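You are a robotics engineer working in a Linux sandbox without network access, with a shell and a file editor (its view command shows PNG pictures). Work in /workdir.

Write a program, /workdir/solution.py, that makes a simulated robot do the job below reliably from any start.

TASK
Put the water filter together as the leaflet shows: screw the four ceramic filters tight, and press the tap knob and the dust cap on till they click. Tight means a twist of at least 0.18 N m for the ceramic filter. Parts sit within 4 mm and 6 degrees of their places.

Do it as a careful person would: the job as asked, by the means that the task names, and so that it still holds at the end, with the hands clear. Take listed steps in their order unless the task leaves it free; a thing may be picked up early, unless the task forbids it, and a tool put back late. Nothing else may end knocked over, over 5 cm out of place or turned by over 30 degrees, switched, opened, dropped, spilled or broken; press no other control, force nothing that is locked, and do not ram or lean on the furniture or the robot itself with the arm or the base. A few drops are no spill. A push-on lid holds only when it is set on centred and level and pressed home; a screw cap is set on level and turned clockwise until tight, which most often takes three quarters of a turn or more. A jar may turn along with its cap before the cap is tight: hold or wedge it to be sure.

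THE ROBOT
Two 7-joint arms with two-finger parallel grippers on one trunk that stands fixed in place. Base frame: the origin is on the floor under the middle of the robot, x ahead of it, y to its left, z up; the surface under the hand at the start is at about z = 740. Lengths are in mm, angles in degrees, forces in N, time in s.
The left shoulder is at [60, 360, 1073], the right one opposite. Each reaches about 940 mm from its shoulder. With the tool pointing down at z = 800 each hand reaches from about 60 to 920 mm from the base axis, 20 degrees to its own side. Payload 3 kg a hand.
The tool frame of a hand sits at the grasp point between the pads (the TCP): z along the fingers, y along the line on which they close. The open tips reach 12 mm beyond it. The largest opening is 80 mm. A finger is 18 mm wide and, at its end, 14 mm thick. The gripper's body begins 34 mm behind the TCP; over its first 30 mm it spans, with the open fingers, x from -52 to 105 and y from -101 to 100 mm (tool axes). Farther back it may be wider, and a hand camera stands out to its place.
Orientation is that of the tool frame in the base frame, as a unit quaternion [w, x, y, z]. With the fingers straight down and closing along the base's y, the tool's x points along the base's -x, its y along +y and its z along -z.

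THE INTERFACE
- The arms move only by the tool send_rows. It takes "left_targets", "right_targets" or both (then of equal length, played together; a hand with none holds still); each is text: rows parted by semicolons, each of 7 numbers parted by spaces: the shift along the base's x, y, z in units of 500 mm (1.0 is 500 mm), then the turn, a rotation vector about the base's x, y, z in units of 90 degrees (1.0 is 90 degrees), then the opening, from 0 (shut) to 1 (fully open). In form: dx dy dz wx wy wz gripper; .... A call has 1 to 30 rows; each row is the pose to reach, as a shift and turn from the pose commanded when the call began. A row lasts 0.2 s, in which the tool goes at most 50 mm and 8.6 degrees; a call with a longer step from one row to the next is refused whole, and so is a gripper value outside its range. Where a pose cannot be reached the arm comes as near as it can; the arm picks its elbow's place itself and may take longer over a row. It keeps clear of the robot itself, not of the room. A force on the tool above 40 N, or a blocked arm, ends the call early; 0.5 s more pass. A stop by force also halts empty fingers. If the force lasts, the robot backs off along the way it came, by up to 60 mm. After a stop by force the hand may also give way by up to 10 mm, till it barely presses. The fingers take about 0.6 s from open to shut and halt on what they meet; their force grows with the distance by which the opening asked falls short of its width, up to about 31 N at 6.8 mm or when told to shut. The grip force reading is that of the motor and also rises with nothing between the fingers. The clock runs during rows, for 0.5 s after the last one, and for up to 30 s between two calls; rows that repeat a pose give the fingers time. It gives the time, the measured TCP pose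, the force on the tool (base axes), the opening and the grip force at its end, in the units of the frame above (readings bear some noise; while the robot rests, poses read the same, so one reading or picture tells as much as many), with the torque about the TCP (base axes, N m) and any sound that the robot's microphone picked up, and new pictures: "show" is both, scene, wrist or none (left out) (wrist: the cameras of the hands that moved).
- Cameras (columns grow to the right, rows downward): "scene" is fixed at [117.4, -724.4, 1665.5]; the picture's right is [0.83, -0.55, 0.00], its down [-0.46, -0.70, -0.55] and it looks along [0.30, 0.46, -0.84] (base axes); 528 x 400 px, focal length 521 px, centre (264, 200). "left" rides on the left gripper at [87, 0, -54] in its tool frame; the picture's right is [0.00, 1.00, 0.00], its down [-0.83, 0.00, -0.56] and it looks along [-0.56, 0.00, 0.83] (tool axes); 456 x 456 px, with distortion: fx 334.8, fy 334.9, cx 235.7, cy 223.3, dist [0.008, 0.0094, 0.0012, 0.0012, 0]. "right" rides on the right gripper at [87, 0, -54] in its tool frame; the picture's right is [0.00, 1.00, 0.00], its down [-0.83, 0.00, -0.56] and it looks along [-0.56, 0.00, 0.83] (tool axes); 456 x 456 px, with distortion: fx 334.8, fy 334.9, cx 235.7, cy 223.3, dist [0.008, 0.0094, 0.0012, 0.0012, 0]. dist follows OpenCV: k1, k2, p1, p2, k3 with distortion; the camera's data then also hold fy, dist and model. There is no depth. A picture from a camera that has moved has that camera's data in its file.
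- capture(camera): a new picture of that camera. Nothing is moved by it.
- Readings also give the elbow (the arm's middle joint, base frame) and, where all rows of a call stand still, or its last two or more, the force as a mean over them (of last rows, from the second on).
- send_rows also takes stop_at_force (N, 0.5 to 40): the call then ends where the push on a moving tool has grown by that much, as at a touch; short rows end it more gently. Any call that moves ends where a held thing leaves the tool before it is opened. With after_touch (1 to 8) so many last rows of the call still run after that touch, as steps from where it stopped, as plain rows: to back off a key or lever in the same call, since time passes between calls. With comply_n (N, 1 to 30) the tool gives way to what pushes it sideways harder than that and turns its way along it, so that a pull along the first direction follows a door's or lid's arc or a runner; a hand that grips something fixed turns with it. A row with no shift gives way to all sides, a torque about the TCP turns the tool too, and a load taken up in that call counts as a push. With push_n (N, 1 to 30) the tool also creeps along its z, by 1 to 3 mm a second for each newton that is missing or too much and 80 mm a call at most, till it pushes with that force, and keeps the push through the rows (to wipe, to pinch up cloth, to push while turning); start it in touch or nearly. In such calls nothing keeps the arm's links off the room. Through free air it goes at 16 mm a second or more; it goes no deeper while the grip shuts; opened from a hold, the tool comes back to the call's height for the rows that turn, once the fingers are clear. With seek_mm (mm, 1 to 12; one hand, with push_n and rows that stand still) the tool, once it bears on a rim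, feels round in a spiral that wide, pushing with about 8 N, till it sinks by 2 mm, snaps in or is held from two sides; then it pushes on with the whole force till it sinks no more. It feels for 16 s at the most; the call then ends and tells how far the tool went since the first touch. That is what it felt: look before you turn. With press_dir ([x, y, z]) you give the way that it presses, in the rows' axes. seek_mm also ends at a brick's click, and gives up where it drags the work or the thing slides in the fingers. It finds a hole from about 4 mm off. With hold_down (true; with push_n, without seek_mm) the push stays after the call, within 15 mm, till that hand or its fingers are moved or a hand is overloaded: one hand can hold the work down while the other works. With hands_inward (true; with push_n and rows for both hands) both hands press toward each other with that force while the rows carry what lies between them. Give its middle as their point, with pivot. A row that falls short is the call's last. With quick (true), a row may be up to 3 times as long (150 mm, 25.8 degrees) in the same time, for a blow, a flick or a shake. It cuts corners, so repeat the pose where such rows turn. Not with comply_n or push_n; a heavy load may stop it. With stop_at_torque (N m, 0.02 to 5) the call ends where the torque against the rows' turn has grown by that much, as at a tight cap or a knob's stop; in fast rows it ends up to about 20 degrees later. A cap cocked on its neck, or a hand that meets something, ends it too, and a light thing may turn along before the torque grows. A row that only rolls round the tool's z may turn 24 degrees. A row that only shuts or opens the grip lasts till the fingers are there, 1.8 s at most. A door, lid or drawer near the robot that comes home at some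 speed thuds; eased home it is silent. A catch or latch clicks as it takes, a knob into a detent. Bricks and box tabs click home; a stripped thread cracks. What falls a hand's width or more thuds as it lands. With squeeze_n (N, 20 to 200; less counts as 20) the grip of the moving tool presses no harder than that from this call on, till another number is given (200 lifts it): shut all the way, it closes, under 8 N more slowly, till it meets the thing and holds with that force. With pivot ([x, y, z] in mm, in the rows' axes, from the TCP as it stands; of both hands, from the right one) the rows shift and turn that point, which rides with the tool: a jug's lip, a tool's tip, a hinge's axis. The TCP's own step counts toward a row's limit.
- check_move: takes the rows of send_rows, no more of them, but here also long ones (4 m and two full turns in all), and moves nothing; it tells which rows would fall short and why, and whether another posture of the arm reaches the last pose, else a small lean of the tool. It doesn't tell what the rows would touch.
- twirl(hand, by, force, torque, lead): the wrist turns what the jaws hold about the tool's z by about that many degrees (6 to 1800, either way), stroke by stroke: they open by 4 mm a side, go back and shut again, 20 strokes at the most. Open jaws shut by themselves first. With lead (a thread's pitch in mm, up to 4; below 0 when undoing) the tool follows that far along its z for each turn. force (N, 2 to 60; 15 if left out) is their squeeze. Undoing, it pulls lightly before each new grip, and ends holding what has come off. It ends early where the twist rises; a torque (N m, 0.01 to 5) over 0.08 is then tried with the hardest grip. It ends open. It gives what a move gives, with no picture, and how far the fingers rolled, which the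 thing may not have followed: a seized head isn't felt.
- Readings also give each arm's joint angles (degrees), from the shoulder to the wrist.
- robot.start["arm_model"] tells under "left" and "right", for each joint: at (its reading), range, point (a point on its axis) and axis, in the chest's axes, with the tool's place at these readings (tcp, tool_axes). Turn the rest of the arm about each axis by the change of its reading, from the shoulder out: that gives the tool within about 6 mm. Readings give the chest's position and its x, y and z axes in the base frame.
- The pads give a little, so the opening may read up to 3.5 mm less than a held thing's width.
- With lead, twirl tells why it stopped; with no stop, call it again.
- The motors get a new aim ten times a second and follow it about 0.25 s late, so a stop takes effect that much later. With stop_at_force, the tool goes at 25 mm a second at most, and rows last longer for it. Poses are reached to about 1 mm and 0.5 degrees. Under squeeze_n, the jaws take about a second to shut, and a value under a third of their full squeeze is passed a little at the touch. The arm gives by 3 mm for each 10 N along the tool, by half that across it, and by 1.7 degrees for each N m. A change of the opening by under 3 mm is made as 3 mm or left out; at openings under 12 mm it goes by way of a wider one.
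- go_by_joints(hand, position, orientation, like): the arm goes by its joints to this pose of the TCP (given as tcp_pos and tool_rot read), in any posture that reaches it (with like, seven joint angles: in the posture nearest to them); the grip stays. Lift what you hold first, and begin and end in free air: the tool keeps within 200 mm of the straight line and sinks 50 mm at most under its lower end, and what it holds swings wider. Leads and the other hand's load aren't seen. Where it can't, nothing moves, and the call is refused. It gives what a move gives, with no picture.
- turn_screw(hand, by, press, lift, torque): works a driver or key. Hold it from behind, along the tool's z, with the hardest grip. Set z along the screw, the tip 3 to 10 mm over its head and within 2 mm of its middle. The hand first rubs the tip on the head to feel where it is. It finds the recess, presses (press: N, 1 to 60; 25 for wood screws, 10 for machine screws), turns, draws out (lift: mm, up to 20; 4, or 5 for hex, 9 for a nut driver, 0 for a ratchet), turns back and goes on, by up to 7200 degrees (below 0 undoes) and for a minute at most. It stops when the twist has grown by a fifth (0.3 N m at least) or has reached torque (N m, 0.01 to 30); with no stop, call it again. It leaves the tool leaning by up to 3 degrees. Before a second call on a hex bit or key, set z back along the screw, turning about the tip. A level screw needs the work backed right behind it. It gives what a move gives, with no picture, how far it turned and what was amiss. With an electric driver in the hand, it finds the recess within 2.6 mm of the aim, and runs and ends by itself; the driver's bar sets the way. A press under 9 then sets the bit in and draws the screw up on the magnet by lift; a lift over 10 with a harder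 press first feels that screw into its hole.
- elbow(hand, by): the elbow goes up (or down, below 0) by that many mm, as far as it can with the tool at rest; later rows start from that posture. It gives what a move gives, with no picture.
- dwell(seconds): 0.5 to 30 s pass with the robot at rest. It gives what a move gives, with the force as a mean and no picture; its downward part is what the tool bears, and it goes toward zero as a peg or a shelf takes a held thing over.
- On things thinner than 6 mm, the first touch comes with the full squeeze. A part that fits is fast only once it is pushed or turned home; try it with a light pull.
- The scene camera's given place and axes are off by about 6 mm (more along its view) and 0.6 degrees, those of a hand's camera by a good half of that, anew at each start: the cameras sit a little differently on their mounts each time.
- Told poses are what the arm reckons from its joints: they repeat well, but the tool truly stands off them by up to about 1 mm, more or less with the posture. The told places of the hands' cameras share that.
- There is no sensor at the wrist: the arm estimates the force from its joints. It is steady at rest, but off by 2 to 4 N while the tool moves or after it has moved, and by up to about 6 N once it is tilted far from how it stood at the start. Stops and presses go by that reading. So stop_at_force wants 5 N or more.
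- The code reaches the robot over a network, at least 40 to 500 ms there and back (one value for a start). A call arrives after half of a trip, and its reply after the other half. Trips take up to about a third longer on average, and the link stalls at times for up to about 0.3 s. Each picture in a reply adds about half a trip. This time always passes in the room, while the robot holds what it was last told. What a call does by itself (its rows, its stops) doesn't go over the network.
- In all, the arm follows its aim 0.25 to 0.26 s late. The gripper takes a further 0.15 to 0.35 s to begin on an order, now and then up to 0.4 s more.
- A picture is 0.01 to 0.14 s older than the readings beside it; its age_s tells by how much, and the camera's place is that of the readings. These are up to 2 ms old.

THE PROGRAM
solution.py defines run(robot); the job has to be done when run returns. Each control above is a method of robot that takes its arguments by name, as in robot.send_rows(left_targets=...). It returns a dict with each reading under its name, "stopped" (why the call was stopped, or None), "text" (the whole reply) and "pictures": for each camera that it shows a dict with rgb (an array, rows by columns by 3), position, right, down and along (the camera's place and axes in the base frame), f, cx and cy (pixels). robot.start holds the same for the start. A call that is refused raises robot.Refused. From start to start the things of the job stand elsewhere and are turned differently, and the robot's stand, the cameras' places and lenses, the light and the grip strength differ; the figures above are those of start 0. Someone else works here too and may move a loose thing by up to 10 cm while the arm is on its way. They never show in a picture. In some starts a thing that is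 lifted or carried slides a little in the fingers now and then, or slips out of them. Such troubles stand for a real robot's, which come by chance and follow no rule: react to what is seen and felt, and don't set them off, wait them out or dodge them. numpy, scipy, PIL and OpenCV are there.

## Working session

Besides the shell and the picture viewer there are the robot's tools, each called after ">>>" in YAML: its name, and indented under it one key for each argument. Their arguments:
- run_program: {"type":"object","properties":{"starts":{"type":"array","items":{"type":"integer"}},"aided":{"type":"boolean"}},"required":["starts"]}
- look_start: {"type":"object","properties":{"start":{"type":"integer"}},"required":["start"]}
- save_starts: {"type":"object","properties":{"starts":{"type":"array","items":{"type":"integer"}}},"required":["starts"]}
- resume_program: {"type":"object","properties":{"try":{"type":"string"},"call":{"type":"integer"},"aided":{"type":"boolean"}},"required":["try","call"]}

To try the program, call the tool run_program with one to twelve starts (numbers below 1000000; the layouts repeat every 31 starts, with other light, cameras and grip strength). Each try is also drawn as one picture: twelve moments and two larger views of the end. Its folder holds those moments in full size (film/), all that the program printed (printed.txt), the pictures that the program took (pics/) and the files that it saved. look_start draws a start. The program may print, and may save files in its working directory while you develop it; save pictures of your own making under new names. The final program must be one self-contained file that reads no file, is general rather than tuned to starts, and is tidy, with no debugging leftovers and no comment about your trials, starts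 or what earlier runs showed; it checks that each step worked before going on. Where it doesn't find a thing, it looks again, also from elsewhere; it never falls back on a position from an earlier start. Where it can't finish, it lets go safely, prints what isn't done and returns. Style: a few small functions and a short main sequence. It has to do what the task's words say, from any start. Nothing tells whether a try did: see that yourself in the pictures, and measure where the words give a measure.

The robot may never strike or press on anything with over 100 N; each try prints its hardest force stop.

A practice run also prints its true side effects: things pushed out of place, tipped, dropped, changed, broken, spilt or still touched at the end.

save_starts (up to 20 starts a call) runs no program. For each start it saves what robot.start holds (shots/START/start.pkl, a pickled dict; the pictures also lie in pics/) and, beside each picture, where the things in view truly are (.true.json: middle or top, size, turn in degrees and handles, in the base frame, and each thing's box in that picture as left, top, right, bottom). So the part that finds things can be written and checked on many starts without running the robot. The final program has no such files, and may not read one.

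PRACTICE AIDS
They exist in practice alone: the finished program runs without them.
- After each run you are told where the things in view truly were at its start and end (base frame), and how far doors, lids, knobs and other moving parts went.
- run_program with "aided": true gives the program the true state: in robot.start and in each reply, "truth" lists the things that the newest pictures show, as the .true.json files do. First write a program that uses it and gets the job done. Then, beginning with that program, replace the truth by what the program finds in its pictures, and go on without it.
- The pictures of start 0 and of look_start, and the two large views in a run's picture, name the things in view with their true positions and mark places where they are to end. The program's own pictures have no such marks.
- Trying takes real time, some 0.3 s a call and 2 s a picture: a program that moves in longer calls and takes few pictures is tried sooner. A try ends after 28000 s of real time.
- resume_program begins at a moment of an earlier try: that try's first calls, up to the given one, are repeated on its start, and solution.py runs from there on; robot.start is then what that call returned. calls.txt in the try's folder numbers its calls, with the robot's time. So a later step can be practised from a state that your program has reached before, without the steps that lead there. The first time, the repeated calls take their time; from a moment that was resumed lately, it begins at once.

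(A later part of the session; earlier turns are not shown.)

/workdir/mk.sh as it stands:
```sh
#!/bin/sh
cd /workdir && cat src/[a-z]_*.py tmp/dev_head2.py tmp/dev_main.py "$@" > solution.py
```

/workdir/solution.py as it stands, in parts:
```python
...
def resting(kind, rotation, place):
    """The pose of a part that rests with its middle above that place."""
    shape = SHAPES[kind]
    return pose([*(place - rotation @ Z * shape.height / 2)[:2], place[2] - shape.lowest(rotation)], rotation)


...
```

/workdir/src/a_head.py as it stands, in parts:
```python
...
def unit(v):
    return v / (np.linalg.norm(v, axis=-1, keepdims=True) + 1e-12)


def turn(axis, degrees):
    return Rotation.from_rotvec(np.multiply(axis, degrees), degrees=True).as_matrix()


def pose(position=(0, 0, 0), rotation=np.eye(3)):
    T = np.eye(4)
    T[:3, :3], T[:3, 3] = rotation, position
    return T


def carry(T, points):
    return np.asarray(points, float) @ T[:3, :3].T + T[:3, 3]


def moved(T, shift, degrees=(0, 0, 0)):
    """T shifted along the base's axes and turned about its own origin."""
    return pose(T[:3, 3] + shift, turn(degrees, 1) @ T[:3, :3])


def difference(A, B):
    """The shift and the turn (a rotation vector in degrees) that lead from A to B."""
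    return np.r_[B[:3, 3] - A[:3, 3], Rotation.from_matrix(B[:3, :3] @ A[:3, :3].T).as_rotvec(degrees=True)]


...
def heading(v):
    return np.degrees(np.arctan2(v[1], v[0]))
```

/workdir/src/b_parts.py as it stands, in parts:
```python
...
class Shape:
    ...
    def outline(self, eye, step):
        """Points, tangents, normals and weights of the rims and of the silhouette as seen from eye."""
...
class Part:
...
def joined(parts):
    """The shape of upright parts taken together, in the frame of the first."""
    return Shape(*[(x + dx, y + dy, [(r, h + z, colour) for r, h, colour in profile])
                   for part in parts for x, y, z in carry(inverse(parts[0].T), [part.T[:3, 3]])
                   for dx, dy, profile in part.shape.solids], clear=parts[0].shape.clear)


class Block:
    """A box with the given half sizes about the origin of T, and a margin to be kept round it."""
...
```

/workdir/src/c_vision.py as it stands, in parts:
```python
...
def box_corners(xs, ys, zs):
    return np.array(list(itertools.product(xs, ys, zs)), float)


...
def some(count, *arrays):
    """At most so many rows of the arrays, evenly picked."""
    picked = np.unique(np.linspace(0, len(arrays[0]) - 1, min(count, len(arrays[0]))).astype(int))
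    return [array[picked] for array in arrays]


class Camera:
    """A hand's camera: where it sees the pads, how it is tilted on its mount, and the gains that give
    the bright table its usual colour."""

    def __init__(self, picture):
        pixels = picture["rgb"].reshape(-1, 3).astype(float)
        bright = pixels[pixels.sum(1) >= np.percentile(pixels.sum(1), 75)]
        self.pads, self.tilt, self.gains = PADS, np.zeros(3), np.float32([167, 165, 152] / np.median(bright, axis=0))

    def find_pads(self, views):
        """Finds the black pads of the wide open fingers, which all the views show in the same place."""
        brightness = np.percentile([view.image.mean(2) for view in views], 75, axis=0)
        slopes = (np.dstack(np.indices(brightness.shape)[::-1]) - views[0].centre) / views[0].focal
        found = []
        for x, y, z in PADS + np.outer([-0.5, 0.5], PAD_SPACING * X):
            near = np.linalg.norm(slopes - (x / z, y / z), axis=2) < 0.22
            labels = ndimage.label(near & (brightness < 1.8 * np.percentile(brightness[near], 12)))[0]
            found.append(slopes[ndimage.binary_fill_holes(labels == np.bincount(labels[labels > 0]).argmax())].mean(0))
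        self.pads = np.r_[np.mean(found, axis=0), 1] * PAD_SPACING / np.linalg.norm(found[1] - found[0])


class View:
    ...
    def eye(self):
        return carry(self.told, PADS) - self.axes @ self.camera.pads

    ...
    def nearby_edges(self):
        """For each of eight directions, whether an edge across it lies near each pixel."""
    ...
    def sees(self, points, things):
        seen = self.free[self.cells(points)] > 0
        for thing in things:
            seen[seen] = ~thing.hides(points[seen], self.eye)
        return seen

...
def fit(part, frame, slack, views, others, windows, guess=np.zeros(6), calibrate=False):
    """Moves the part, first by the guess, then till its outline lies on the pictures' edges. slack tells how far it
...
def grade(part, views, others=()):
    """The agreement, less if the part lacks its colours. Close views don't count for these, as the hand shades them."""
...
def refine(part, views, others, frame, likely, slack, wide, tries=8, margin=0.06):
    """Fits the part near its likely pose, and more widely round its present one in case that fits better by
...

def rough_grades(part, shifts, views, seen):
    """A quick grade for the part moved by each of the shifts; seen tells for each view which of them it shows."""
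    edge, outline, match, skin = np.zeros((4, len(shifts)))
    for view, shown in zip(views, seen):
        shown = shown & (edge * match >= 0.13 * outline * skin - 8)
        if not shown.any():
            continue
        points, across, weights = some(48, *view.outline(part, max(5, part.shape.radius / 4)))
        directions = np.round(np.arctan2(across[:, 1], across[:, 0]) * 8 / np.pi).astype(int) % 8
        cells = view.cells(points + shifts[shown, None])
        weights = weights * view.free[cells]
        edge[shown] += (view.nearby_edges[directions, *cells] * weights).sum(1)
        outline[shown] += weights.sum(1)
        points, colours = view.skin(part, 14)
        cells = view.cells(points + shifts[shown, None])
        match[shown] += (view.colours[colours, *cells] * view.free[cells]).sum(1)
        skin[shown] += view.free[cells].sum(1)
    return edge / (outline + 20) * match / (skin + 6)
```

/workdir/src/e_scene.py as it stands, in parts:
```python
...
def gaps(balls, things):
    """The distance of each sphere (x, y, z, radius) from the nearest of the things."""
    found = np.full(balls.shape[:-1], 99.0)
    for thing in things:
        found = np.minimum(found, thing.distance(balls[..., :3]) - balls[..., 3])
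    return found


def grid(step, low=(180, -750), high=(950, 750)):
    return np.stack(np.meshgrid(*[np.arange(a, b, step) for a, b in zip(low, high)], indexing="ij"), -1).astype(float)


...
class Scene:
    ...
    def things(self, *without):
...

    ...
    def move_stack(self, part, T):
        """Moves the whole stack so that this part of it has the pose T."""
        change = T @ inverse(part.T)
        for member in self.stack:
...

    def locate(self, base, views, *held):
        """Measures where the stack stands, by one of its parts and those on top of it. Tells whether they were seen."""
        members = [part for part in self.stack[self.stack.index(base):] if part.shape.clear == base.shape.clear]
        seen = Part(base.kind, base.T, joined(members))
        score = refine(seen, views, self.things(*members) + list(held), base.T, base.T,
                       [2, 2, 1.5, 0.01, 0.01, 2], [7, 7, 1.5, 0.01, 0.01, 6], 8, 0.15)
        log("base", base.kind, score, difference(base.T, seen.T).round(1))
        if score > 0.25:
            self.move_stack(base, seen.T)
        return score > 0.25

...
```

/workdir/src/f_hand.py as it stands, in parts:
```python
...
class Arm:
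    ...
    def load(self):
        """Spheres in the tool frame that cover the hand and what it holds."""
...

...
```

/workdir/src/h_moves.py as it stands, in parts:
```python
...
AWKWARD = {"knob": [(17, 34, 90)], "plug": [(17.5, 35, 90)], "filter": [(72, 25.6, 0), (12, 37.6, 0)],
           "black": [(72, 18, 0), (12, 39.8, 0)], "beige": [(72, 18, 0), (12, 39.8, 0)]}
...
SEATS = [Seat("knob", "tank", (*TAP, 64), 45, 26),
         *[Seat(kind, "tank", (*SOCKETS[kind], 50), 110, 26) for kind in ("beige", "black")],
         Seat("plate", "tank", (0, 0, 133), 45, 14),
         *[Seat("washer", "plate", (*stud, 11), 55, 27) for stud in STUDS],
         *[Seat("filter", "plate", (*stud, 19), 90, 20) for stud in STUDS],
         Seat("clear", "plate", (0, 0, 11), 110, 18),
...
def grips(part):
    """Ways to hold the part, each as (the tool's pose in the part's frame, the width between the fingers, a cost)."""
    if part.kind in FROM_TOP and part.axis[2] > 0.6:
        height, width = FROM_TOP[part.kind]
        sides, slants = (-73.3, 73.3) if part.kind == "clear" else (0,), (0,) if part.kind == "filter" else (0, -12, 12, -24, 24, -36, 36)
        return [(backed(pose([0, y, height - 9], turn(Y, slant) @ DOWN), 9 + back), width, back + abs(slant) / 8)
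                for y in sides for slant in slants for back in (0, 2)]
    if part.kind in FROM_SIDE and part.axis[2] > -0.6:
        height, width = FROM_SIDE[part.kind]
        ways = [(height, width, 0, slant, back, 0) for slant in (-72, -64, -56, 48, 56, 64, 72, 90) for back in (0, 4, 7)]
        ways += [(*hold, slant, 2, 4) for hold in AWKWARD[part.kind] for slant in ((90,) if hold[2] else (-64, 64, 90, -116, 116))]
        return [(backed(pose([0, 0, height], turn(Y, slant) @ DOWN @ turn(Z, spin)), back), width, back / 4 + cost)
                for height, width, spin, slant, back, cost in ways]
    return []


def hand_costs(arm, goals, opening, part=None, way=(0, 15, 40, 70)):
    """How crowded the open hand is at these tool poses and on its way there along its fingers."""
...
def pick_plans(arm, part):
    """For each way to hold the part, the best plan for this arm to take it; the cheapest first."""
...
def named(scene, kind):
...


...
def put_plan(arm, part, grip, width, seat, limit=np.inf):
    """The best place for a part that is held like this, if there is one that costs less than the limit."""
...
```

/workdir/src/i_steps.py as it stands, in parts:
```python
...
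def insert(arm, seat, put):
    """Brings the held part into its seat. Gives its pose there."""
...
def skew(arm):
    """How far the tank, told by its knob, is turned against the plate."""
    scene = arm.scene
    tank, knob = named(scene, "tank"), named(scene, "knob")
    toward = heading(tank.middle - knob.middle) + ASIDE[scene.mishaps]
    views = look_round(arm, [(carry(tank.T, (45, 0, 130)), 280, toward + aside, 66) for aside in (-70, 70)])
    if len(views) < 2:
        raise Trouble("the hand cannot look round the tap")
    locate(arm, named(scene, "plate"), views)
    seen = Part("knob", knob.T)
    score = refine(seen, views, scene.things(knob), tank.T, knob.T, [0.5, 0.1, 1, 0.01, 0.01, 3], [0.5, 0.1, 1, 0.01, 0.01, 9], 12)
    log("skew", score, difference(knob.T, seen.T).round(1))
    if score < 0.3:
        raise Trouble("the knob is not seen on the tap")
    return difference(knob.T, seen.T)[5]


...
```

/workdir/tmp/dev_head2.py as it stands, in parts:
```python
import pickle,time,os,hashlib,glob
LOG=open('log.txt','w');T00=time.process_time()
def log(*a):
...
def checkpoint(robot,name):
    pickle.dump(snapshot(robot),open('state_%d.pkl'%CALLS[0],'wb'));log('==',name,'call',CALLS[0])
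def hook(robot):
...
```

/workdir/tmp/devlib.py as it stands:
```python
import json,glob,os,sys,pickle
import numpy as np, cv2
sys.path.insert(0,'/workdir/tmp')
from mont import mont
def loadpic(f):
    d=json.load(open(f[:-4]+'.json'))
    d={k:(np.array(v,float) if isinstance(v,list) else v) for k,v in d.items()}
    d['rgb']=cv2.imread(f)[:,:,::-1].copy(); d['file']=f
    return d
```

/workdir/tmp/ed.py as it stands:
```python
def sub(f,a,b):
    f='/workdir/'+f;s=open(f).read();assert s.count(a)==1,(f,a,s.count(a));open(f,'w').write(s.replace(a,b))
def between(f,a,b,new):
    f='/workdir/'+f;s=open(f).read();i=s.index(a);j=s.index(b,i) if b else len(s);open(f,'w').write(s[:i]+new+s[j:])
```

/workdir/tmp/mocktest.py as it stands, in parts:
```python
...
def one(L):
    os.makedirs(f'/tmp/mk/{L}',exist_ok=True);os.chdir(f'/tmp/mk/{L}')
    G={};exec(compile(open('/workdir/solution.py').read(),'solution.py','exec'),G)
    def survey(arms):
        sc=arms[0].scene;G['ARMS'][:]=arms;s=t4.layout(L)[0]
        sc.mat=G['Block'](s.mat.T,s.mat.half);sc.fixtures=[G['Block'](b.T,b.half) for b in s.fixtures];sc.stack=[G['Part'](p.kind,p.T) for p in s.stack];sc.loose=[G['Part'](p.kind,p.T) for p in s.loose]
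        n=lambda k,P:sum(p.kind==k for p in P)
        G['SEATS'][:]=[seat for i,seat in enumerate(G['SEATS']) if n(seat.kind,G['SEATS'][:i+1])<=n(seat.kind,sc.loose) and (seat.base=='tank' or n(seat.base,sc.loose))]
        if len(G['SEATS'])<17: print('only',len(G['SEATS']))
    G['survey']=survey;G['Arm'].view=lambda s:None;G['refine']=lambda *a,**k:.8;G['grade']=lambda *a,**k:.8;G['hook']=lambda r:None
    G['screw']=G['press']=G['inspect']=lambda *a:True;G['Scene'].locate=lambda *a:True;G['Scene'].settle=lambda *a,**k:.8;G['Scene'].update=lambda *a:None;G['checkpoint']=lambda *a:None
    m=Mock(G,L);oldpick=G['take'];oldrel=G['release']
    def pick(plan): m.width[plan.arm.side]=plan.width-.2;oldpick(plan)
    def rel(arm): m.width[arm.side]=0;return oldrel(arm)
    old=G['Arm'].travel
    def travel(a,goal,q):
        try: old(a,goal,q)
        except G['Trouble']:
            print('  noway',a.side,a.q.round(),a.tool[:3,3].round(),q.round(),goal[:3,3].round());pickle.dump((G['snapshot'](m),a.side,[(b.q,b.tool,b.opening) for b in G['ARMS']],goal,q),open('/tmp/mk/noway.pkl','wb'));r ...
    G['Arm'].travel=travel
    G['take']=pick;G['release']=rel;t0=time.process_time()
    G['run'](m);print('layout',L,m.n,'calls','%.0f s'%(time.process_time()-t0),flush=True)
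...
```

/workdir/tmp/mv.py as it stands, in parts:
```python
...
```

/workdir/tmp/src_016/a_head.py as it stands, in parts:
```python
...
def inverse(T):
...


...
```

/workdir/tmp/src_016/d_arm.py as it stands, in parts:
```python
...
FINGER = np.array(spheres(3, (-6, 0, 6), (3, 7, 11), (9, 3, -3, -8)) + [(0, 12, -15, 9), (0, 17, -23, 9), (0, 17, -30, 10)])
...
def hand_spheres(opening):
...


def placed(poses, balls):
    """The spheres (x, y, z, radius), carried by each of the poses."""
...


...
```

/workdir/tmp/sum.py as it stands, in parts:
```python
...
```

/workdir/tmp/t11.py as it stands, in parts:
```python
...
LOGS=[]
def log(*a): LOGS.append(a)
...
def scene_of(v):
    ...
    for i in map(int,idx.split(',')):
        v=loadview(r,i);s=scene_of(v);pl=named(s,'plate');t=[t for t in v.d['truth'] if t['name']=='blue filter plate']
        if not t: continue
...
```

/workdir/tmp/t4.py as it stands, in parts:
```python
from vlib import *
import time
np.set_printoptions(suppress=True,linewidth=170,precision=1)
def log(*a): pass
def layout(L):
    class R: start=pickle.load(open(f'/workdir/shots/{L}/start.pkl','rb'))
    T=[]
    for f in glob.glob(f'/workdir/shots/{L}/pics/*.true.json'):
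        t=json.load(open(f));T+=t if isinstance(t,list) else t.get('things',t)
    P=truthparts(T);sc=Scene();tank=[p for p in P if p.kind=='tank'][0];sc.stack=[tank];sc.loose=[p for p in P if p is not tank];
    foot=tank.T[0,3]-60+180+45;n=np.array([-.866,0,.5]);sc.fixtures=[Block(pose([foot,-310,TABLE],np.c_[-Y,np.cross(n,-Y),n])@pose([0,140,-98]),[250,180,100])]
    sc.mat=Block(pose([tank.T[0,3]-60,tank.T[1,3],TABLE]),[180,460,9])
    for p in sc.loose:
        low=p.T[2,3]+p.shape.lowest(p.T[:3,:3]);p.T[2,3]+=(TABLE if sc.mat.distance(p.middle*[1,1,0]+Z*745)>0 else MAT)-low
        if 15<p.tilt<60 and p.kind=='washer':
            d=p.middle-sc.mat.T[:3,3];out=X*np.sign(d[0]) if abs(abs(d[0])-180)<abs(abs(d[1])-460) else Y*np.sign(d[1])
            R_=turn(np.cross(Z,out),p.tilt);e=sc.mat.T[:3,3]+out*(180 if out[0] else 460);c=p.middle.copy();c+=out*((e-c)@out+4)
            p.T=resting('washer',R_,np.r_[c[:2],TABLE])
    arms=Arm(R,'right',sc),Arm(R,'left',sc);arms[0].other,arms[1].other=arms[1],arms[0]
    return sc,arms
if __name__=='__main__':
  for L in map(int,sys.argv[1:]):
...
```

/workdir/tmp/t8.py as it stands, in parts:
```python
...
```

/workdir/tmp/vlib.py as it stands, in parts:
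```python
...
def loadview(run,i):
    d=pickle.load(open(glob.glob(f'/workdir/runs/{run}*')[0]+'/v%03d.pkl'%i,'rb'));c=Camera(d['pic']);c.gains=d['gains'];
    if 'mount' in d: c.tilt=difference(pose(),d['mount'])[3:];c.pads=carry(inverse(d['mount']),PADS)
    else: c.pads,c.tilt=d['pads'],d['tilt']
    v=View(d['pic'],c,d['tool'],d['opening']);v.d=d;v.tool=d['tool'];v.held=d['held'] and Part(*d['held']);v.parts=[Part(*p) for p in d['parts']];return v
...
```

```bash
cd /workdir/tmp; export OMP_NUM_THREADS=1 OPENBLAS_NUM_THREADS=1; cat > t12.py <<'EOF'
from t11 import *
cases=[('022_start64',(113,122,123,129,137)),('022_start68',(100,166,179,192,197,198,206,207)),('022_start69',(69,77,94,106,107,122,123))]
def dense(part,views,others,n=3):
    start=part.T;found=[]
    shifts=np.insert(grid(1.5,(-12,-12),(13,13)).reshape(-1,2),2,0,axis=1)
    outl=[]
    for view in views:
        points,across,weights=view.outline(part,4);seen=view.sees(points+unit(view.eye-points),others)
        outl.append(some(250,points[seen],np.round(np.arctan2(across[seen,1],across[seen,0])*8/np.pi).astype(int)%8,weights[seen]))
    for yaw in np.arange(-14,14.1,2):
        T=moved(start,0,(0,0,yaw));g=0
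        for view,(p,d,w) in zip(views,outl):
            cells=view.cells(carry(T@inverse(start),p)+shifts[:,None]);g=g+(view.nearby_edges[d,*cells]*w*view.free[cells]).sum(1)
        found.append((g.max(),moved(T,shifts[g.argmax()])))
    return [T for g,T in sorted(found,key=lambda e:-e[0])[:n]]
def A(s,pl,v,held): return s.locate(pl,[v],*held)
def mk(s,pl,held):
    members=s.stack[s.stack.index(pl):];return Part('plate',pl.T,joined(members)),s.things(*members)+held
def Bv(s,pl,v,held):
    seen,others=mk(s,pl,held);res=[]
    for yaw in (0,-5,5,-10,10):
        seen.T=pl.T;fit(seen,pl.T,[6,6,1.5,.01,.01,6],[v],others,(16,10,6,3,2,1.5),np.r_[0,0,0,0,0,yaw]);res.append((grade(seen,[v],others),seen.T))
    g,T=max(res,key=lambda e:e[0]);s.move_stack(pl,T);log(0,0,g)
def C(s,pl,v,held):
    seen,others=mk(s,pl,held);res=[]
    for T in [pl.T]+dense(seen,[v],others):
        seen.T=T;fit(seen,T,[2,2,1.5,.01,.01,2],[v],others,(5,3,2,1.5));res.append((grade(seen,[v],others),seen.T))
    g,T=max(res,key=lambda e:e[0]);s.move_stack(pl,T);log(0,0,g)
for f in (A,Bv,C):
  rng=np.random.default_rng(0);out=[];t0=time.time()
  for r,idx in cases:
    for i in idx:
      v=loadview(r,i);t=[t for t in v.d['truth'] if t['name']=='blue filter plate']
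      if not t: continue
      for k in range(2):
        s=scene_of(v);pl=named(s,'plate')
        err=lambda:np.r_[pl.middle-t[0]['centre'],(heading(pl.T[:,0])-t[0]['yaw']+45)%90-45]
        e=err();s.move_stack(pl,moved(pl.T,np.r_[-e[:2]+rng.uniform(-6,6,2),0],(0,0,-e[3]+rng.uniform(-8,8))))
        f(s,pl,v,[v.held]*bool(v.held));e=err();out.append((np.hypot(*e[:2]),abs(e[3]),LOGS[-1][2],i))
  o=np.array(out);bad=(o[:,0]>2.5)|(o[:,1]>1.8)
  print(f.__name__,len(o),'bad',bad.sum(),o[bad].round(1).tolist()[:8],'good scores',np.percentile(o[~bad,2],[0,10,50]).round(2).tolist(),'%.1fs each'%((time.time()-t0)/len(o)))
EOF
python3 t12.py
```

```text
A 40 bad 18 [[6.9, 6.6, 0.2, 113.0], [6.5, 8.0, 0.2, 122.0], [5.0, 2.4, 0.2, 129.0], [1.5, 3.4, 0.3, 166.0], [3.6, 3.1, 0.3, 192.0], [4.0, 4.6, 0.3, 192.0], [0.2, 3.0, 0.3, 198.0], [5.0, 3.4, 0.3, 206.0]] good scores [0.31, 0.37, 0.55] 1.7s each
Bv 40 bad 3 [[3.8, 0.4, 0.3, 113.0], [4.5, 7.1, 0.3, 122.0], [2.4, 2.7, 0.4, 192.0]] good scores [0.41, 0.5, 0.63] 1.1s each
C 40 bad 0 [] good scores [0.46, 0.5, 0.64] 0.7s each
```

```bash
cd /workdir && grep -h " base " runs/019*/log.txt runs/018*/log.txt runs/022*/log.txt | sed 's/.*base //' | awk '{a[$1]=a[$1]" "$2} END{for(k in a) if(k!="plate") print k":"a[k]}' | cut -c1-700; python3 - <<'EOF'
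import sys;sys.path.insert(0,'/workdir/tmp')
from ed import *
C,E,I='src/c_vision.py','src/e_scene.py','src/i_steps.py'
sub(C,'''def rough_grades(''','''def track(part, views, others, pivot, shift, yaw):
    """Finds an upright part again that may have slid by up to shift and turned about the pivot by up to yaw. Gives its grade."""
    shifts, outlines, matches, results = box_corners(*[np.arange(-shift, shift + 1, 1.5)] * 2, [0]), [], [], []
    for view in views:
        points, across, weights = view.outline(part, 4)
        seen = view.sees(points + unit(view.eye - points), others)
        outlines.append(some(250, points[seen], sectors(across[seen]), weights[seen]))
    for degrees in range(-yaw, yaw + 1, 2):
        change, match = moved(pivot, 0, degrees * Z) @ inverse(pivot), np.zeros(len(shifts))
        for view, (points, directions, weights) in zip(views, outlines):
            cells = view.cells(carry(change, points) + shifts[:, None])
            match += (view.nearby_edges[directions, *cells] * weights * view.free[cells]).sum(1)
        matches.append((match.max(), pose(shifts[match.argmax()]) @ change))
    start = part.T
    for change in [np.eye(4)] + [change for _, change in sorted(matches, key=lambda entry: -entry[0])[:3]]:
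        part.T = change @ start
        fit(part, change @ pivot, [0.2 + shift / 6] * 2 + [1.5, 0.01, 0.01, 0.01 + yaw / 6], views, others, (5, 3, 2, 1.5))
        results.append((grade(part, views, others), part.T))
    best, part.T = max(results, key=lambda result: result[0])
    return best


def rough_grades(''')
sub(C,'''        directions = np.round(np.arctan2(across[:, 1], across[:, 0]) * 8 / np.pi).astype(int) % 8
''','')
sub(C,'view.nearby_edges[directions, *cells] * weights).sum(1)\n        outline','view.nearby_edges[sectors(across), *cells] * weights).sum(1)\n        outline')
sub(C,'''class Camera:''','''def sectors(directions):
    """Which of eight directions in the picture each of these is nearest to."""
    return np.round(np.arctan2(directions[:, 1], directions[:, 0]) * 8 / np.pi).astype(int) % 8


class Camera:''')
between(E,'        score = refine(seen, views, self.things(*members)','        log("base"','''        score = track(seen, views, self.things(*members) + list(held), base.T, 12, 14 * (base.kind in ("tank", "plate")))
''')
sub(E,'''        if score > 0.25:
            self.move_stack(base, seen.T)
        return score > 0.25''','''        if score > 0.3:
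            self.move_stack(base, seen.T)
        return score > 0.3''')
between(I,'    score = refine(seen, views, scene.things(knob)','    log("skew"','''    score = track(seen, views, scene.things(knob), tank.T, 0, 20)
''')
EOF
cd tmp; export OMP_NUM_THREADS=1 OPENBLAS_NUM_THREADS=1; sed -i 's/for f in (A,Bv,C)/for f in (A,)/' t12.py; python3 t12.py; cat > t13.py <<'EOF'
from t11 import *
for r,idx in (('022_start64',(147,148)),('022_start64',(149,150)),('022_start64',(151,152)),('022_start69',(156,157)),('022_start69',(158,159))):
    V=[loadview(r,i) for i in idx];s=scene_of(V[0]);pl=named(s,'plate');s.locate(pl,V);k=named(s,'knob');seen=Part('knob',k.T)
    sc=track(seen,V,s.things(k),s.stack[0].T,0,20);T={t['name']:t for t in V[0].d['truth']}
    print(round(sc,2),difference(k.T,seen.T),(T['steel filter tank']['yaw']-T['blue filter plate']['yaw']+45)%90-45)
EOF
python3 t13.py; python3 t8.py 0:knob
```

```text
tank: 0.67 0.75 0.57 0.63 0.58 0.64 0.6 0.63 0.61 0.66 0.54 0.68 0.65 0.57 0.48 0.66 0.64 0.46 0.0 0.0 0.0 0.0 0.0 0.0 0.0 0.0 0.67 0.65 0.53 0.58 0.42 0.54 0.45 0.42 0.45 0.72 0.58 0.6 0.35 0.46 0.32 0.33 0.62 0.6 0.56 0.59 0.5 0.67 0.59 0.51 0.48 0.65 0.71 0.43 0.41 0.55 0.43 0.64 0.64 0.59 0.0 0.0 0.0 0.0 0.0 0.0 0.0 0.0
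lid: 0.68 0.77
clear: 0.67
A 40 bad 0 [] good scores [0.46, 0.51, 0.64] 0.7s each
0.45 [-0.5 -4.9  0.4 -0.   0.   2.9] 3.0
0.47 [-0.5 -4.7  0.6  0.  -0.   2.8] 3.0
0.54 [-0.5 -4.7 -0.1 -0.   0.   2.8] 3.0
0.73 [-0.2 -4.9  0.7 -0.   0.   2.9] 3.0
0.72 [-0.3 -4.9  0.7  0.  -0.   2.9] 3.0
0 knob [ 395. -144.  762.] axis [-0.6  0.8  0. ] mat [433. -20.] tank [493. -20.] 87
  near [('filter', -13, -88, 89), ('filter', -41, 72, 89), ('washer', -116, 37, 0), ('tank', 98, 124, 0)]
  hand [(-72, inf), (-64, inf), (-56, inf), (48, inf), (56, inf), (64, inf), (72, inf), (90, inf), (90, 5.9)]
   right [(90, 34.0)]
   left [(90, 11.8)]
```

```bash
cd /workdir && sed -i 's/score > 0.3:\n            self.move_stack/XX/' src/e_scene.py && python3 - <<'EOF'
import sys;sys.path.insert(0,'/workdir/tmp')
from ed import *
sub('src/e_scene.py','''        if score > 0.3:
            self.move_stack(base, seen.T)
        return score > 0.3''','''        if score > 0.25:
            self.move_stack(base, seen.T)
        return score > 0.25''')
EOF
grep -v "^v[0-9v]* *[0-9]* base" runs/022_start62/log.txt | sed -n '6,70p' | grep -v "truth-est\|look\|grasp\|gripped\|down\| == " | cut -c1-150 | head -30; cd tmp; cat > t14.py <<'EOF'
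from t4 import *
import vlib;vlib.log=print
def state(run,call,L):
    d=pickle.load(open(glob.glob(f'/workdir/runs/{run}*')[0]+f'/state_{call}.pkl','rb'));s,arms=layout(L)
    s.mat=Block(*d['mat']);s.fixtures=[Block(*b) for b in d['leaf']];s.stack=[Part(*p) for p in d['stack']];s.loose=[Part(*p) for p in d['loose']]
    return s,arms
if __name__=='__main__':
  for call in (52,125):
    s,arms=state('022_start62',call,0);p=[p for p in s.loose if p.kind=='knob'][0];print(p.middle,p.axis,s.stack[0].T[:3,3])
    for a in arms:
        for pl in pick_plans(a,p):
            put=put_plan(a,p,pl.grip,pl.width,SEATS[0]);print(a.side,pl.way,round(pl.cost,1),pl.opening,pl.q,put and (put.cost,put.final))
    grip,w,c=grips(p)[-1];turns = np.array([pose(rotation=turn(Z, heading(p.T[2, :2]) + roll)) for roll in (0,180,-12,12,168,192)])
    for o in (42,48,56): print(o,hand_costs(arms[1],p.T@turns@grip,o,p))
    G=p.T@turns@grip
    for name,T in (('ground',s.ground),('stack',s.stack),('part',[p]),('loose',[q for q in s.loose if q is not p])):
        g=gaps(placed(G,hand_spheres(42)),T);print(name,g[:,:2*len(FINGER)].min(1),g[:,2*len(FINGER):].min(1))
EOF
python3 t14.py
```

```text
  92 plan filter [ 382. -232.  768.] 7.49 4.23 right 64.0 [   9.    5.   -1.  149.   30.   49. -127.]
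  95 put 3.27 False [ 560. -170.  749.] [ -5.  34.   8. 117.  61.  71.  32.]
 104 plan washer [ 280. -106.  753.] 12.12 2.01 left 0.0 [ 46.  17.  18. 134. -10.  30. -53.]
 105   call 86 send_rows {} | stopped in row 3 (left hand): the held thing left the tool; the commanded pose is now the measu [] [-0.2, 0.1, 1.5] [ 27
 105 put 9.73 False [440. 170. 749.] [ 10.  13.  14. 151. -11.  17. -61.]
 107   call 94 send_rows {'stop_at_force': 8} | stopped in row 14 (left hand): the force on the tool changed by as much as was asked; the comma [] [0.
 110 plan filter [355. -72. 768.] 21.73 6.49 left 116.0 [ 57.  22.  12. 125. -42.  48. -45.]
 112 put 15.25 False [475. 270. 768.] [ 13.  18.   1. 135.  -9.  52.  -9.]
 114   call 113 send_rows {'stop_at_force': 8} | stopped in row 13 (left hand): the force on the tool changed by as much as was asked; the comma [] [0
 115 TROUBLE no knob can be reached
 122 TROUBLE no knob can be reached
 129 TROUBLE no knob can be reached
 150 TROUBLE no knob can be reached
 173 TROUBLE no knob can be reached
 195 TROUBLE no knob can be reached
 217 plan knob [ 397. -146.  762.] 20.94 10.05 left 72.0 [41. 36. 10. 98.  8. 59. 84.]
 218   call 281 send_rows {'stop_at_force': 10} | stopped in row 4 (left hand): the force on the tool changed by as much as was asked; the comman [] [
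 218 TROUBLE the hand did not get to the knob
 243 TROUBLE no knob can be reached
 243 end 318
[ 394.9 -144.1  761.7] [0.8 0.6 0. ] [493.6 -19.8 748.8]
42 [inf inf inf inf inf inf]
48 [inf inf inf inf inf inf]
56 [inf inf inf inf inf inf]
ground [  1.4 -21.8   0.4   0.4 -21.1 -21.1] [ 45.1 -67.4  42.3  32.6 -66.  -66. ]
stack [39.  39.3 37.  41.  40.  37.1] [-11.   20.  -17.   -8.   18.8  17. ]
part [4. 4. 4. 4. 4. 4.] [24. 24. 24. 24. 24. 24.]
loose [17.9 19.  18.2 11.2 17.6 18. ] [14.2 28.  19.   7.1 22.6 10. ]
[ 394.9 -144.1  761.7] [0.8 0.6 0. ] [493.6 -19.8 748.8]
42 [inf inf inf inf inf inf]
48 [inf inf inf inf inf inf]
56 [inf inf inf inf inf inf]
ground [  1.4 -21.8   0.4   0.4 -21.1 -21.1] [ 45.1 -67.4  42.3  32.6 -66.  -66. ]
stack [39.  39.3 37.  41.  40.  37.1] [-11.   20.  -17.   -8.   18.8  17. ]
part [4. 4. 4. 4. 4. 4.] [24. 24. 24. 24. 24. 24.]
loose [99. 99. 99. 99. 99. 99.] [54.2 67.7 77.1 34.2 76.  48.7]
```

```bash
cd /workdir && python3 - <<'EOF'
import sys;sys.path.insert(0,'/workdir/tmp')
from ed import *
H='src/h_moves.py'
sub(H,'''        ways += [(*hold, slant, 2, 4) for hold in AWKWARD[part.kind] for slant in ((90,) if hold[2] else (-64, 64, 90, -116, 116))]
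''','''        ways += [(*hold, slant, 2, 4) for hold in [(height, width, 0), *AWKWARD[part.kind]]
                 for slant in ((-90, 90) if hold[2] else (-116, -90, -64, 64, 90, 116))]
''')
sub('tmp/t4.py','''    for p in sc.loose:
        low=''','''    rng=np.random.default_rng(L+int(os.environ.get('SEED',0)))
    for p in sc.loose:
        if p.tilt>60: p.T=resting(p.kind,turn(Z,90*rng.integers(4))@p.T[:3,:3],p.middle)
        low=''')
sub('tmp/t4.py','import time\n','import time,os\n')
sub('tmp/mocktest.py',"G['screw']=G['press']=G['inspect']","G['screw']=G['press']=G['square']=G['inspect']")
sub('tmp/dev_head2.py',"log('==',name,'call',CALLS[0])","log('==',name,'wall',int(time.time()-W00),'call',CALLS[0])")
sub('tmp/dev_head2.py',"T00=time.process_time()","T00=time.process_time();W00=time.time()")
EOF
sed -i 's#/workdir/solution.py#/workdir/tmp/mocksol.py#' tmp/mocktest.py
./mk.sh; cp solution.py tmp/mocksol.py
export OMP_NUM_THREADS=1 OPENBLAS_NUM_THREADS=1
(nohup nice python3 tmp/mocktest.py 0 4 5 6 8 11 12 14 16 19 20 21 24 26 > tmp/mock1.txt 2>&1 &)
cat > tmp/exp5.py <<'EOF'

SEATS[:]=[s for s in SEATS if s.kind in('plate','clear','lid','cup','plug','cap')]
square=lambda arms:None
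EOF
./mk.sh tmp/exp5.py
```

```text
(no output)
```

>>> run_program:
  starts: [64,66,40]
  aided: true

```text
start 64: the program ran to its end; ended at 782 s after 471 calls; force stops 0; side effects: none; picture: runs/025_start64/film.png
truly, at the start (base frame, mm): steel filter tank middle [573.0, -10.0, 819.0], turned -90.0 degrees; beige cartridge middle [583.0, -503.0, 780.0], turned 129.0 degrees; blue filter plate middle [654.0, 164.0, 769.0], turned -2.0 degrees; red rubber washer middle [694.0, -453.0, 753.0], turned -177.0 degrees; red rubber washer middle [377.0, -468.0, 753.0], turned 160.0 degrees; red rubber washer middle [526.0, -351.0, 753.0], turned -77.0 degrees; clear upper tank middle [675.0, 423.0, 796.0], turned -54.0 degrees; blue filter lid middle [443.0, 201.0, 762.0], turned 93.0 degrees; white filler cup middle [482.0, 458.0, 760.0], turned 30.0 degrees; yellow felt plug middle [394.0, 492.0, 757.0], turned 109.0 degrees; red tap knob middle [562.0, -401.0, 762.0], turned 72.0 degrees; ceramic filter middle [377.0, -323.0, 768.0], turned 77.0 degrees; ceramic filter middle [468.0, -147.0, 768.0], turned -157.0 degrees; ceramic filter middle [619.0, -350.0, 768.0], turned -166.0 degrees; ceramic filter middle [468.0, -460.0, 767.0], turned -121.0 degrees; black dust cap middle [354.0, -240.0, 759.0], turned -78.0 degrees
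truly, at the end (base frame, mm): steel filter tank middle [573.0, -10.0, 819.0], turned -90.0 degrees; beige cartridge middle [583.0, -503.0, 780.0], turned 129.0 degrees; blue filter plate middle [590.0, -9.0, 902.0], turned 0.0 degrees; red rubber washer middle [694.0, -453.0, 753.0], turned -177.0 degrees; red rubber washer middle [377.0, -468.0, 753.0], turned 160.0 degrees; red rubber washer middle [526.0, -351.0, 753.0], turned -77.0 degrees; clear upper tank middle [589.0, -9.0, 942.0], turned -120.0 degrees; blue filter lid middle [590.0, -9.0, 997.0], turned 78.0 degrees; white filler cup middle [590.0, -9.0, 1010.0], turned -71.0 degrees; yellow felt plug middle [521.0, 230.0, 766.0], turned -109.0 degrees; red tap knob middle [562.0, -401.0, 762.0], turned 72.0 degrees; ceramic filter middle [377.0, -323.0, 768.0], turned 77.0 degrees; ceramic filter middle [468.0, -147.0, 768.0], turned -157.0 degrees; ceramic filter middle [619.0, -350.0, 768.0], turned -166.0 degrees; ceramic filter middle [468.0, -460.0, 767.0], turned -121.0 degrees; black dust cap middle [354.0, -240.0, 759.0], turned -78.0 degrees
Trouble: the plate is not where it was
Trouble: the clear slipped
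Trouble: the cup is not where it was
Trouble: the plug is not in the hand as it should be
Trouble: the plug is not in the hand as it should be
Trouble: the plug is not where it was
Trouble: the plug is not in the hand as it should be
Trouble: the plug is not in the hand as it should be
Trouble: the plug is not in the hand as it should be
Trouble: the plug is not in the hand as it should be
Trouble: the plug is not in the hand as it should be
Not done: too much trouble with one step; not mounted: plug, cap

start 66: the program ran to its end; ended at 702 s after 380 calls; force stops 1, the hardest at 40 N; side effects: none; picture: runs/025_start66/film.png
truly, at the start (base frame, mm): steel filter tank middle [472.0, 20.0, 819.0], turned -90.0 degrees; black cartridge middle [512.0, -505.0, 760.0], turned -180.0 degrees; beige cartridge middle [273.0, -323.0, 789.0], turned 63.0 degrees; blue filter plate middle [602.0, 252.0, 769.0], turned 129.0 degrees; red rubber washer middle [480.0, -177.0, 753.0], turned 16.0 degrees; red rubber washer middle [282.0, -513.0, 744.0], turned 69.0 degrees; red rubber washer middle [369.0, -100.0, 753.0], turned 1.0 degrees; red rubber washer middle [412.0, -413.0, 753.0], turned -44.0 degrees; clear upper tank middle [433.0, 502.0, 796.0], turned -107.0 degrees; blue filter lid middle [342.0, 310.0, 762.0], turned -90.0 degrees; yellow felt plug middle [276.0, 426.0, 766.0], turned -57.0 degrees; red tap knob middle [573.0, -140.0, 762.0], turned 56.0 degrees; ceramic filter middle [511.0, -101.0, 768.0], turned 8.0 degrees; ceramic filter middle [253.0, -116.0, 767.0], turned 11.0 degrees; ceramic filter middle [418.0, -229.0, 768.0], turned 30.0 degrees; ceramic filter middle [579.0, -352.0, 768.0], turned -5.0 degrees
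truly, at the end (base frame, mm): steel filter tank middle [473.0, 20.0, 819.0], turned -90.0 degrees; black cartridge middle [512.0, -505.0, 760.0], turned -180.0 degrees; beige cartridge middle [273.0, -323.0, 789.0], turned 63.0 degrees; blue filter plate middle [491.0, 20.0, 902.0], turned 90.0 degrees; red rubber washer middle [480.0, -177.0, 753.0], turned 16.0 degrees; red rubber washer middle [282.0, -513.0, 744.0], turned 69.0 degrees; red rubber washer middle [369.0, -100.0, 753.0], turned 1.0 degrees; red rubber washer middle [412.0, -413.0, 753.0], turned -44.0 degrees; blue filter lid middle [492.0, 18.0, 997.0], turned -120.0 degrees; white filler cup middle [492.0, 18.0, 1010.0], turned -77.0 degrees; yellow felt plug middle [560.0, 292.0, 766.0], turned 165.0 degrees; ceramic filter middle [511.0, -101.0, 768.0], turned 8.0 degrees; ceramic filter middle [253.0, -116.0, 767.0], turned 13.0 degrees; ceramic filter middle [418.0, -229.0, 768.0], turned 30.0 degrees; ceramic filter middle [579.0, -352.0, 768.0], turned -5.0 degrees; black dust cap middle [507.0, -244.0, 759.0], turned -96.0 degrees
Trouble: the plug is not in the hand as it should be
Trouble: the plug is not in the hand as it should be
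Trouble: the plug is not in the hand as it should be
Trouble: the plug is not in the hand as it should be
Trouble: the plug slipped
Trouble: the plug is not in the hand as it should be
Trouble: the plug is not in the hand as it should be
Trouble: the plug is not in the hand as it should be
Not done: too much trouble with one step; not mounted: plug, cap

start 40: the program ran to its end; ended at 835 s after 475 calls; force stops 0; side effects: none; picture: runs/025_start40/film.png
truly, at the start (base frame, mm): steel filter tank middle [518.0, 75.0, 819.0], turned -89.0 degrees; black cartridge middle [436.0, -483.0, 780.0], turned -38.0 degrees; beige cartridge middle [569.0, -254.0, 789.0], turned 141.0 degrees; blue filter plate middle [596.0, 263.0, 769.0], turned -100.0 degrees; red rubber washer middle [309.0, -154.0, 753.0], turned 45.0 degrees; red rubber washer middle [404.0, -80.0, 753.0], turned 61.0 degrees; red rubber washer middle [516.0, -136.0, 753.0], turned -16.0 degrees; red rubber washer middle [456.0, -120.0, 753.0], turned -71.0 degrees; clear upper tank middle [604.0, 505.0, 797.0], turned -149.0 degrees; blue filter lid middle [384.0, 364.0, 762.0], turned -89.0 degrees; yellow felt plug middle [394.0, 571.0, 757.0], turned 179.0 degrees; red tap knob middle [306.0, -247.0, 762.0], turned 63.0 degrees; ceramic filter middle [460.0, -298.0, 768.0], turned 176.0 degrees; ceramic filter middle [395.0, -254.0, 768.0], turned 91.0 degrees; ceramic filter middle [344.0, -65.0, 768.0], turned -15.0 degrees; ceramic filter middle [557.0, -332.0, 768.0], turned 155.0 degrees
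truly, at the end (base frame, mm): steel filter tank middle [518.0, 75.0, 819.0], turned -89.0 degrees; black cartridge middle [436.0, -483.0, 780.0], turned -38.0 degrees; beige cartridge middle [569.0, -254.0, 789.0], turned 141.0 degrees; blue filter plate middle [536.0, 74.0, 902.0], turned -179.0 degrees; red rubber washer middle [309.0, -154.0, 753.0], turned 45.0 degrees; red rubber washer middle [404.0, -80.0, 753.0], turned 61.0 degrees; red rubber washer middle [517.0, -136.0, 753.0], turned -16.0 degrees; red rubber washer middle [456.0, -121.0, 753.0], turned -71.0 degrees; blue filter lid middle [536.0, 74.0, 997.0], turned -118.0 degrees; white filler cup middle [536.0, 74.0, 1010.0], turned -58.0 degrees; yellow felt plug middle [599.0, 249.0, 766.0], turned -156.0 degrees; red tap knob middle [306.0, -247.0, 762.0], turned 63.0 degrees; ceramic filter middle [460.0, -298.0, 768.0], turned 176.0 degrees; ceramic filter middle [395.0, -254.0, 768.0], turned 91.0 degrees; ceramic filter middle [344.0, -65.0, 768.0], turned -15.0 degrees; ceramic filter middle [557.0, -332.0, 768.0], turned 155.0 degrees
Trouble: the plate is not in the hand as it should be
Trouble: the plug is not in the hand as it should be
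Trouble: the plug is not in the hand as it should be
Trouble: the plug is not in the hand as it should be
Trouble: the plug is not in the hand as it should be
Trouble: the plug is not in the hand as it should be
Trouble: the plug slipped
Trouble: the plug is not in the hand as it should be
Trouble: the plug slipped
Not done: too much trouble with one step; not mounted: plug, cap
```

```bash
cd /workdir; cat tmp/mock1.txt | cut -c1-200; cat > tmp/lg.sh <<'EOF'
#!/bin/sh
# lg.sh RUN from,to  : compact log
sed -n "$2p" /workdir/runs/$1/log.txt | sed 's/; the comm[^[]*\[/ [/; s/stopped in row //; s/(right hand): //; s/(left hand): //; s/the force on the tool changed by as much as was asked/force/; s/the torque grew by the amount asked/torque/; s/send_rows //; s/stop_at_//g' | cut -c1-${3:-150}
EOF
chmod +x tmp/lg.sh; grep -n "==" runs/025_start66/log.txt | cut -c1-90 | head -8; n=$(grep -n "== ('plug" runs/025_start66/log.txt | head -1 | cut -d: -f1); tmp/lg.sh 025_start66 $n,$((n+22))
```

```text
only 14
Traceback (most recent call last):
  File "/workdir/tmp/mocktest.py", line 27, in <module>
    for L in sys.argv[1:]: one(int(L))
                           ~~~^^^^^^^^
  File "/workdir/tmp/mocktest.py", line 26, in one
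    G['run'](m);print('layout',L,m.n,'calls','%.0f s'%(time.process_time()-t0),flush=True)
    ~~~~~~~~^^^
  File "solution.py", line 1589, in run
    hook(robot);_run(robot);log('end',CALLS[0])
                ~~~~^^^^^^^
  File "solution.py", line 1507, in run
    persist(arms, mount, seat)
    ~~~~~~~^^^^^^^^^^^^^^^^^^^
  File "solution.py", line 1488, in persist
    return step(arms, *arguments)
  File "solution.py", line 1580, in mount
    checkpoint(arms[0].robot,seat[:3]);_mount(arms,seat)
                                       ~~~~~~^^^^^^^^^^^
  File "solution.py", line 1392, in mount
    parts, place = [part for part in scene.loose if part.kind == seat.kind], place_of(scene, seat)
                                                                             ~~~~~~~~^^^^^^^^^^^^^
  File "solution.py", line 1135, in place_of
    return named(scene, seat.base).T @ pose(seat.offset)
           ~~~~~^^^^^^^^^^^^^^^^^^
  File "solution.py", line 1131, in named
    return next(part for part in scene.stack if part.kind == kind)
StopIteration
3:   0 == ('plate', 'tank', (0, 0, 133)) wall 0 call 0
18:  11 == ('clear', 'plate', (0, 0, 11)) wall 40 call 28
35:  19 == ('lid', 'clear', (0, 0, 91)) wall 78 call 53
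50:  29 == ('cup', 'lid', (0, 0, 13)) wall 118 call 81
66:  34 == ('plug', 'cup', (0, 0, 4)) wall 143 call 105
76:v38v39v40  43 == ('plug', 'cup', (0, 0, 4)) wall 180 call 133
86:v45v46v47  51 == ('plug', 'cup', (0, 0, 4)) wall 212 call 158
96:v52v53v54v55v56v57v58v59v60v61v62v63v64  74 == ('plug', 'cup', (0, 0, 4)) wall 276 call
  34 == ('plug', 'cup', (0, 0, 4)) wall 143 call 105
  37 plan plug [275. 426. 767.] 10.43 7.01 left 36.0 [ -6.   2. -12. 152.   2.  62.   1.]
v34  38 look plug 0.83 0.83 [ 0.2 -0.8  0.1 -0.   0.  -0. ]
v35  38 look plug 0.86 0.86 [ 0.2 -0.   0.7  0.  -0.  -0.3]
  38 gripped 18.7 33 [0.6 0.  0.3]
v36  38 grasp plug 0.08 [-1.3  0.   1.8  0.  -0.   0. ] opening 18.7
  38 TROUBLE the plug is not in the hand as it should be
v37  40 grasp plug 0.08 [-1.1  0.   1.6 -0.  -0.  -0. ] opening 18.7
  40   call 124 {'force': 8} | 14 force [] [2.6, 0.4, -2.2] [525.2 229.1 785.8]
  40 down [-0.7  0.2  2.2  0.1  0.1 -0.2]
v38v39v40  43 == ('plug', 'cup', (0, 0, 4)) wall 180 call 133
  46 plan plug [519. 230. 767.] 2.32 1.43 left 0.0 [ 14.   8.   1. 142.  -0.  30.  14.]
v41  47 look plug 0.6 0.66 [ 1.9  0.5 -0.7 -0.1 -1.6  0. ]
v42  47 look plug 0.58 0.57 [-0.5  0.1  0.4  0.1  1.6 -0. ]
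  47 gripped 18.7 33 [-0.1 -0.  -0.4]
v43  47 grasp plug 0.06 [ 0.   0.   0.6 -0.   0.  -0. ] opening 18.7
  47 TROUBLE the plug is not in the hand as it should be
v44  48 grasp plug 0.06 [ 0.   0.   0.7 -0.   0.  -0. ] opening 18.7
  48   call 148 {'force': 8} | 14 force [] [1.6, -0.1, 0.4] [519.6 230.2 787.3]
  48 down [-0.1  0.1  2.2 -0.1 -0.3  0. ]
v45v46v47  51 == ('plug', 'cup', (0, 0, 4)) wall 212 call 158
  54 plan plug [519. 229. 767.] 1.53 1.01 left 0.0 [ 24.   8.  -8. 142.   2.  30. -26.]
v48  55 look plug 0.72 0.78 [ 0.8 -0.8 -0.2 -1.7 -1.5 -0. ]
```

```bash
cd /workdir && python3 tmp/mv.py 400 4 025_start66:35,36,-43,50 025_start64:$(grep -o "v[0-9]* *[0-9]* grasp plug" runs/025_start64/log.txt | head -1 | sed 's/v\([0-9]*\).*/\1/') 025_start40:$(grep -o "v[0-9]* *[0-9]* \(grasp\|look\) plug" runs/025_start40/log.txt | head -3 | sed 's/v\([0-9]*\).*/\1/' | paste -sd,); grep -h "plug" runs/025_start40/log.txt | sed -n 2,10p | cut -c1-130; python3 tmp/sum.py 025 2>/dev/null | grep -v "plug is not in the hand"
```

```text
 115 == ('plug', 'cup', (0, 0, 4)) wall 281 call 191
 119 plan plug [394. 571. 757.] 18.14 2.98 left 90.0 [  8.   3. -38. 158.   5.  20.  53.]
v63 120 look plug 0.6 0.66 [ 0.1  2.5 -3.4 -1.   0.2  1.3]
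v64 120 look plug 0.58 0.63 [ 0.6 -1.1  3.1  1.  -0.  -0.8]
v65 120 grasp plug 0.21 [-0.   0.  -0.1  0.   0.   0. ] opening 19.0
 120 TROUBLE the plug is not in the hand as it should be
v66 122 grasp plug 0.21 [ 0.   0.  -0.1  0.   0.   0. ] opening 18.6
v67v68v69 124 == ('plug', 'cup', (0, 0, 4)) wall 313 call 219
 130 plan plug [520. 250. 766.] 15.77 7.92 left 64.0 [-72.  31.  59. 154. -59.  -1.  12.]
##### 025_start40 layout 9
13 v24 plate@52 77 TROUBLE the plate is not in the hand as it should be
48 v46 clear@112 101 truth [tank(518,75,819,-89,0),plate(536,74,902,-179,0),tank(536,74,942,153,0)]
128 v114 plug@353 186 TROUBLE the plug slipped
145 v146 plug@451 227 TROUBLE the plug slipped
148 v147 plug@451 229 end 473
##### 025_start64 layout 2
8 v3 plate@0 7 TROUBLE the plate is not where it was
33 v18 clear@55 30 TROUBLE the clear slipped
50 v30 clear@74 45 truth [tank(573,-10,819,-90,0),plate(590,-9,902,0,0),tank(589,-9,942,-120,0)]
69 v40 cup@129 53 TROUBLE the cup is not where it was
110 v66 plug@218 81 TROUBLE the plug is not where it was
161 v151 plug@451 190 end 470
##### 025_start66 layout 4
34 v17 clear@28 19 truth [tank(472,20,819,-90,0),plate(491,20,902,90,0),tank(492,21,942,163,0)]
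105 v68 plug@205 79 TROUBLE the plug slipped
107 v69 plug@205 79   send_rows {'stop_at_force': 8} | the force on the tool passed its limit at 40 N (the readings are [] [0.7, 0.1, 1.5] [519.1 230.6 790.3]
139 v120 plug@356 152 end 379
```

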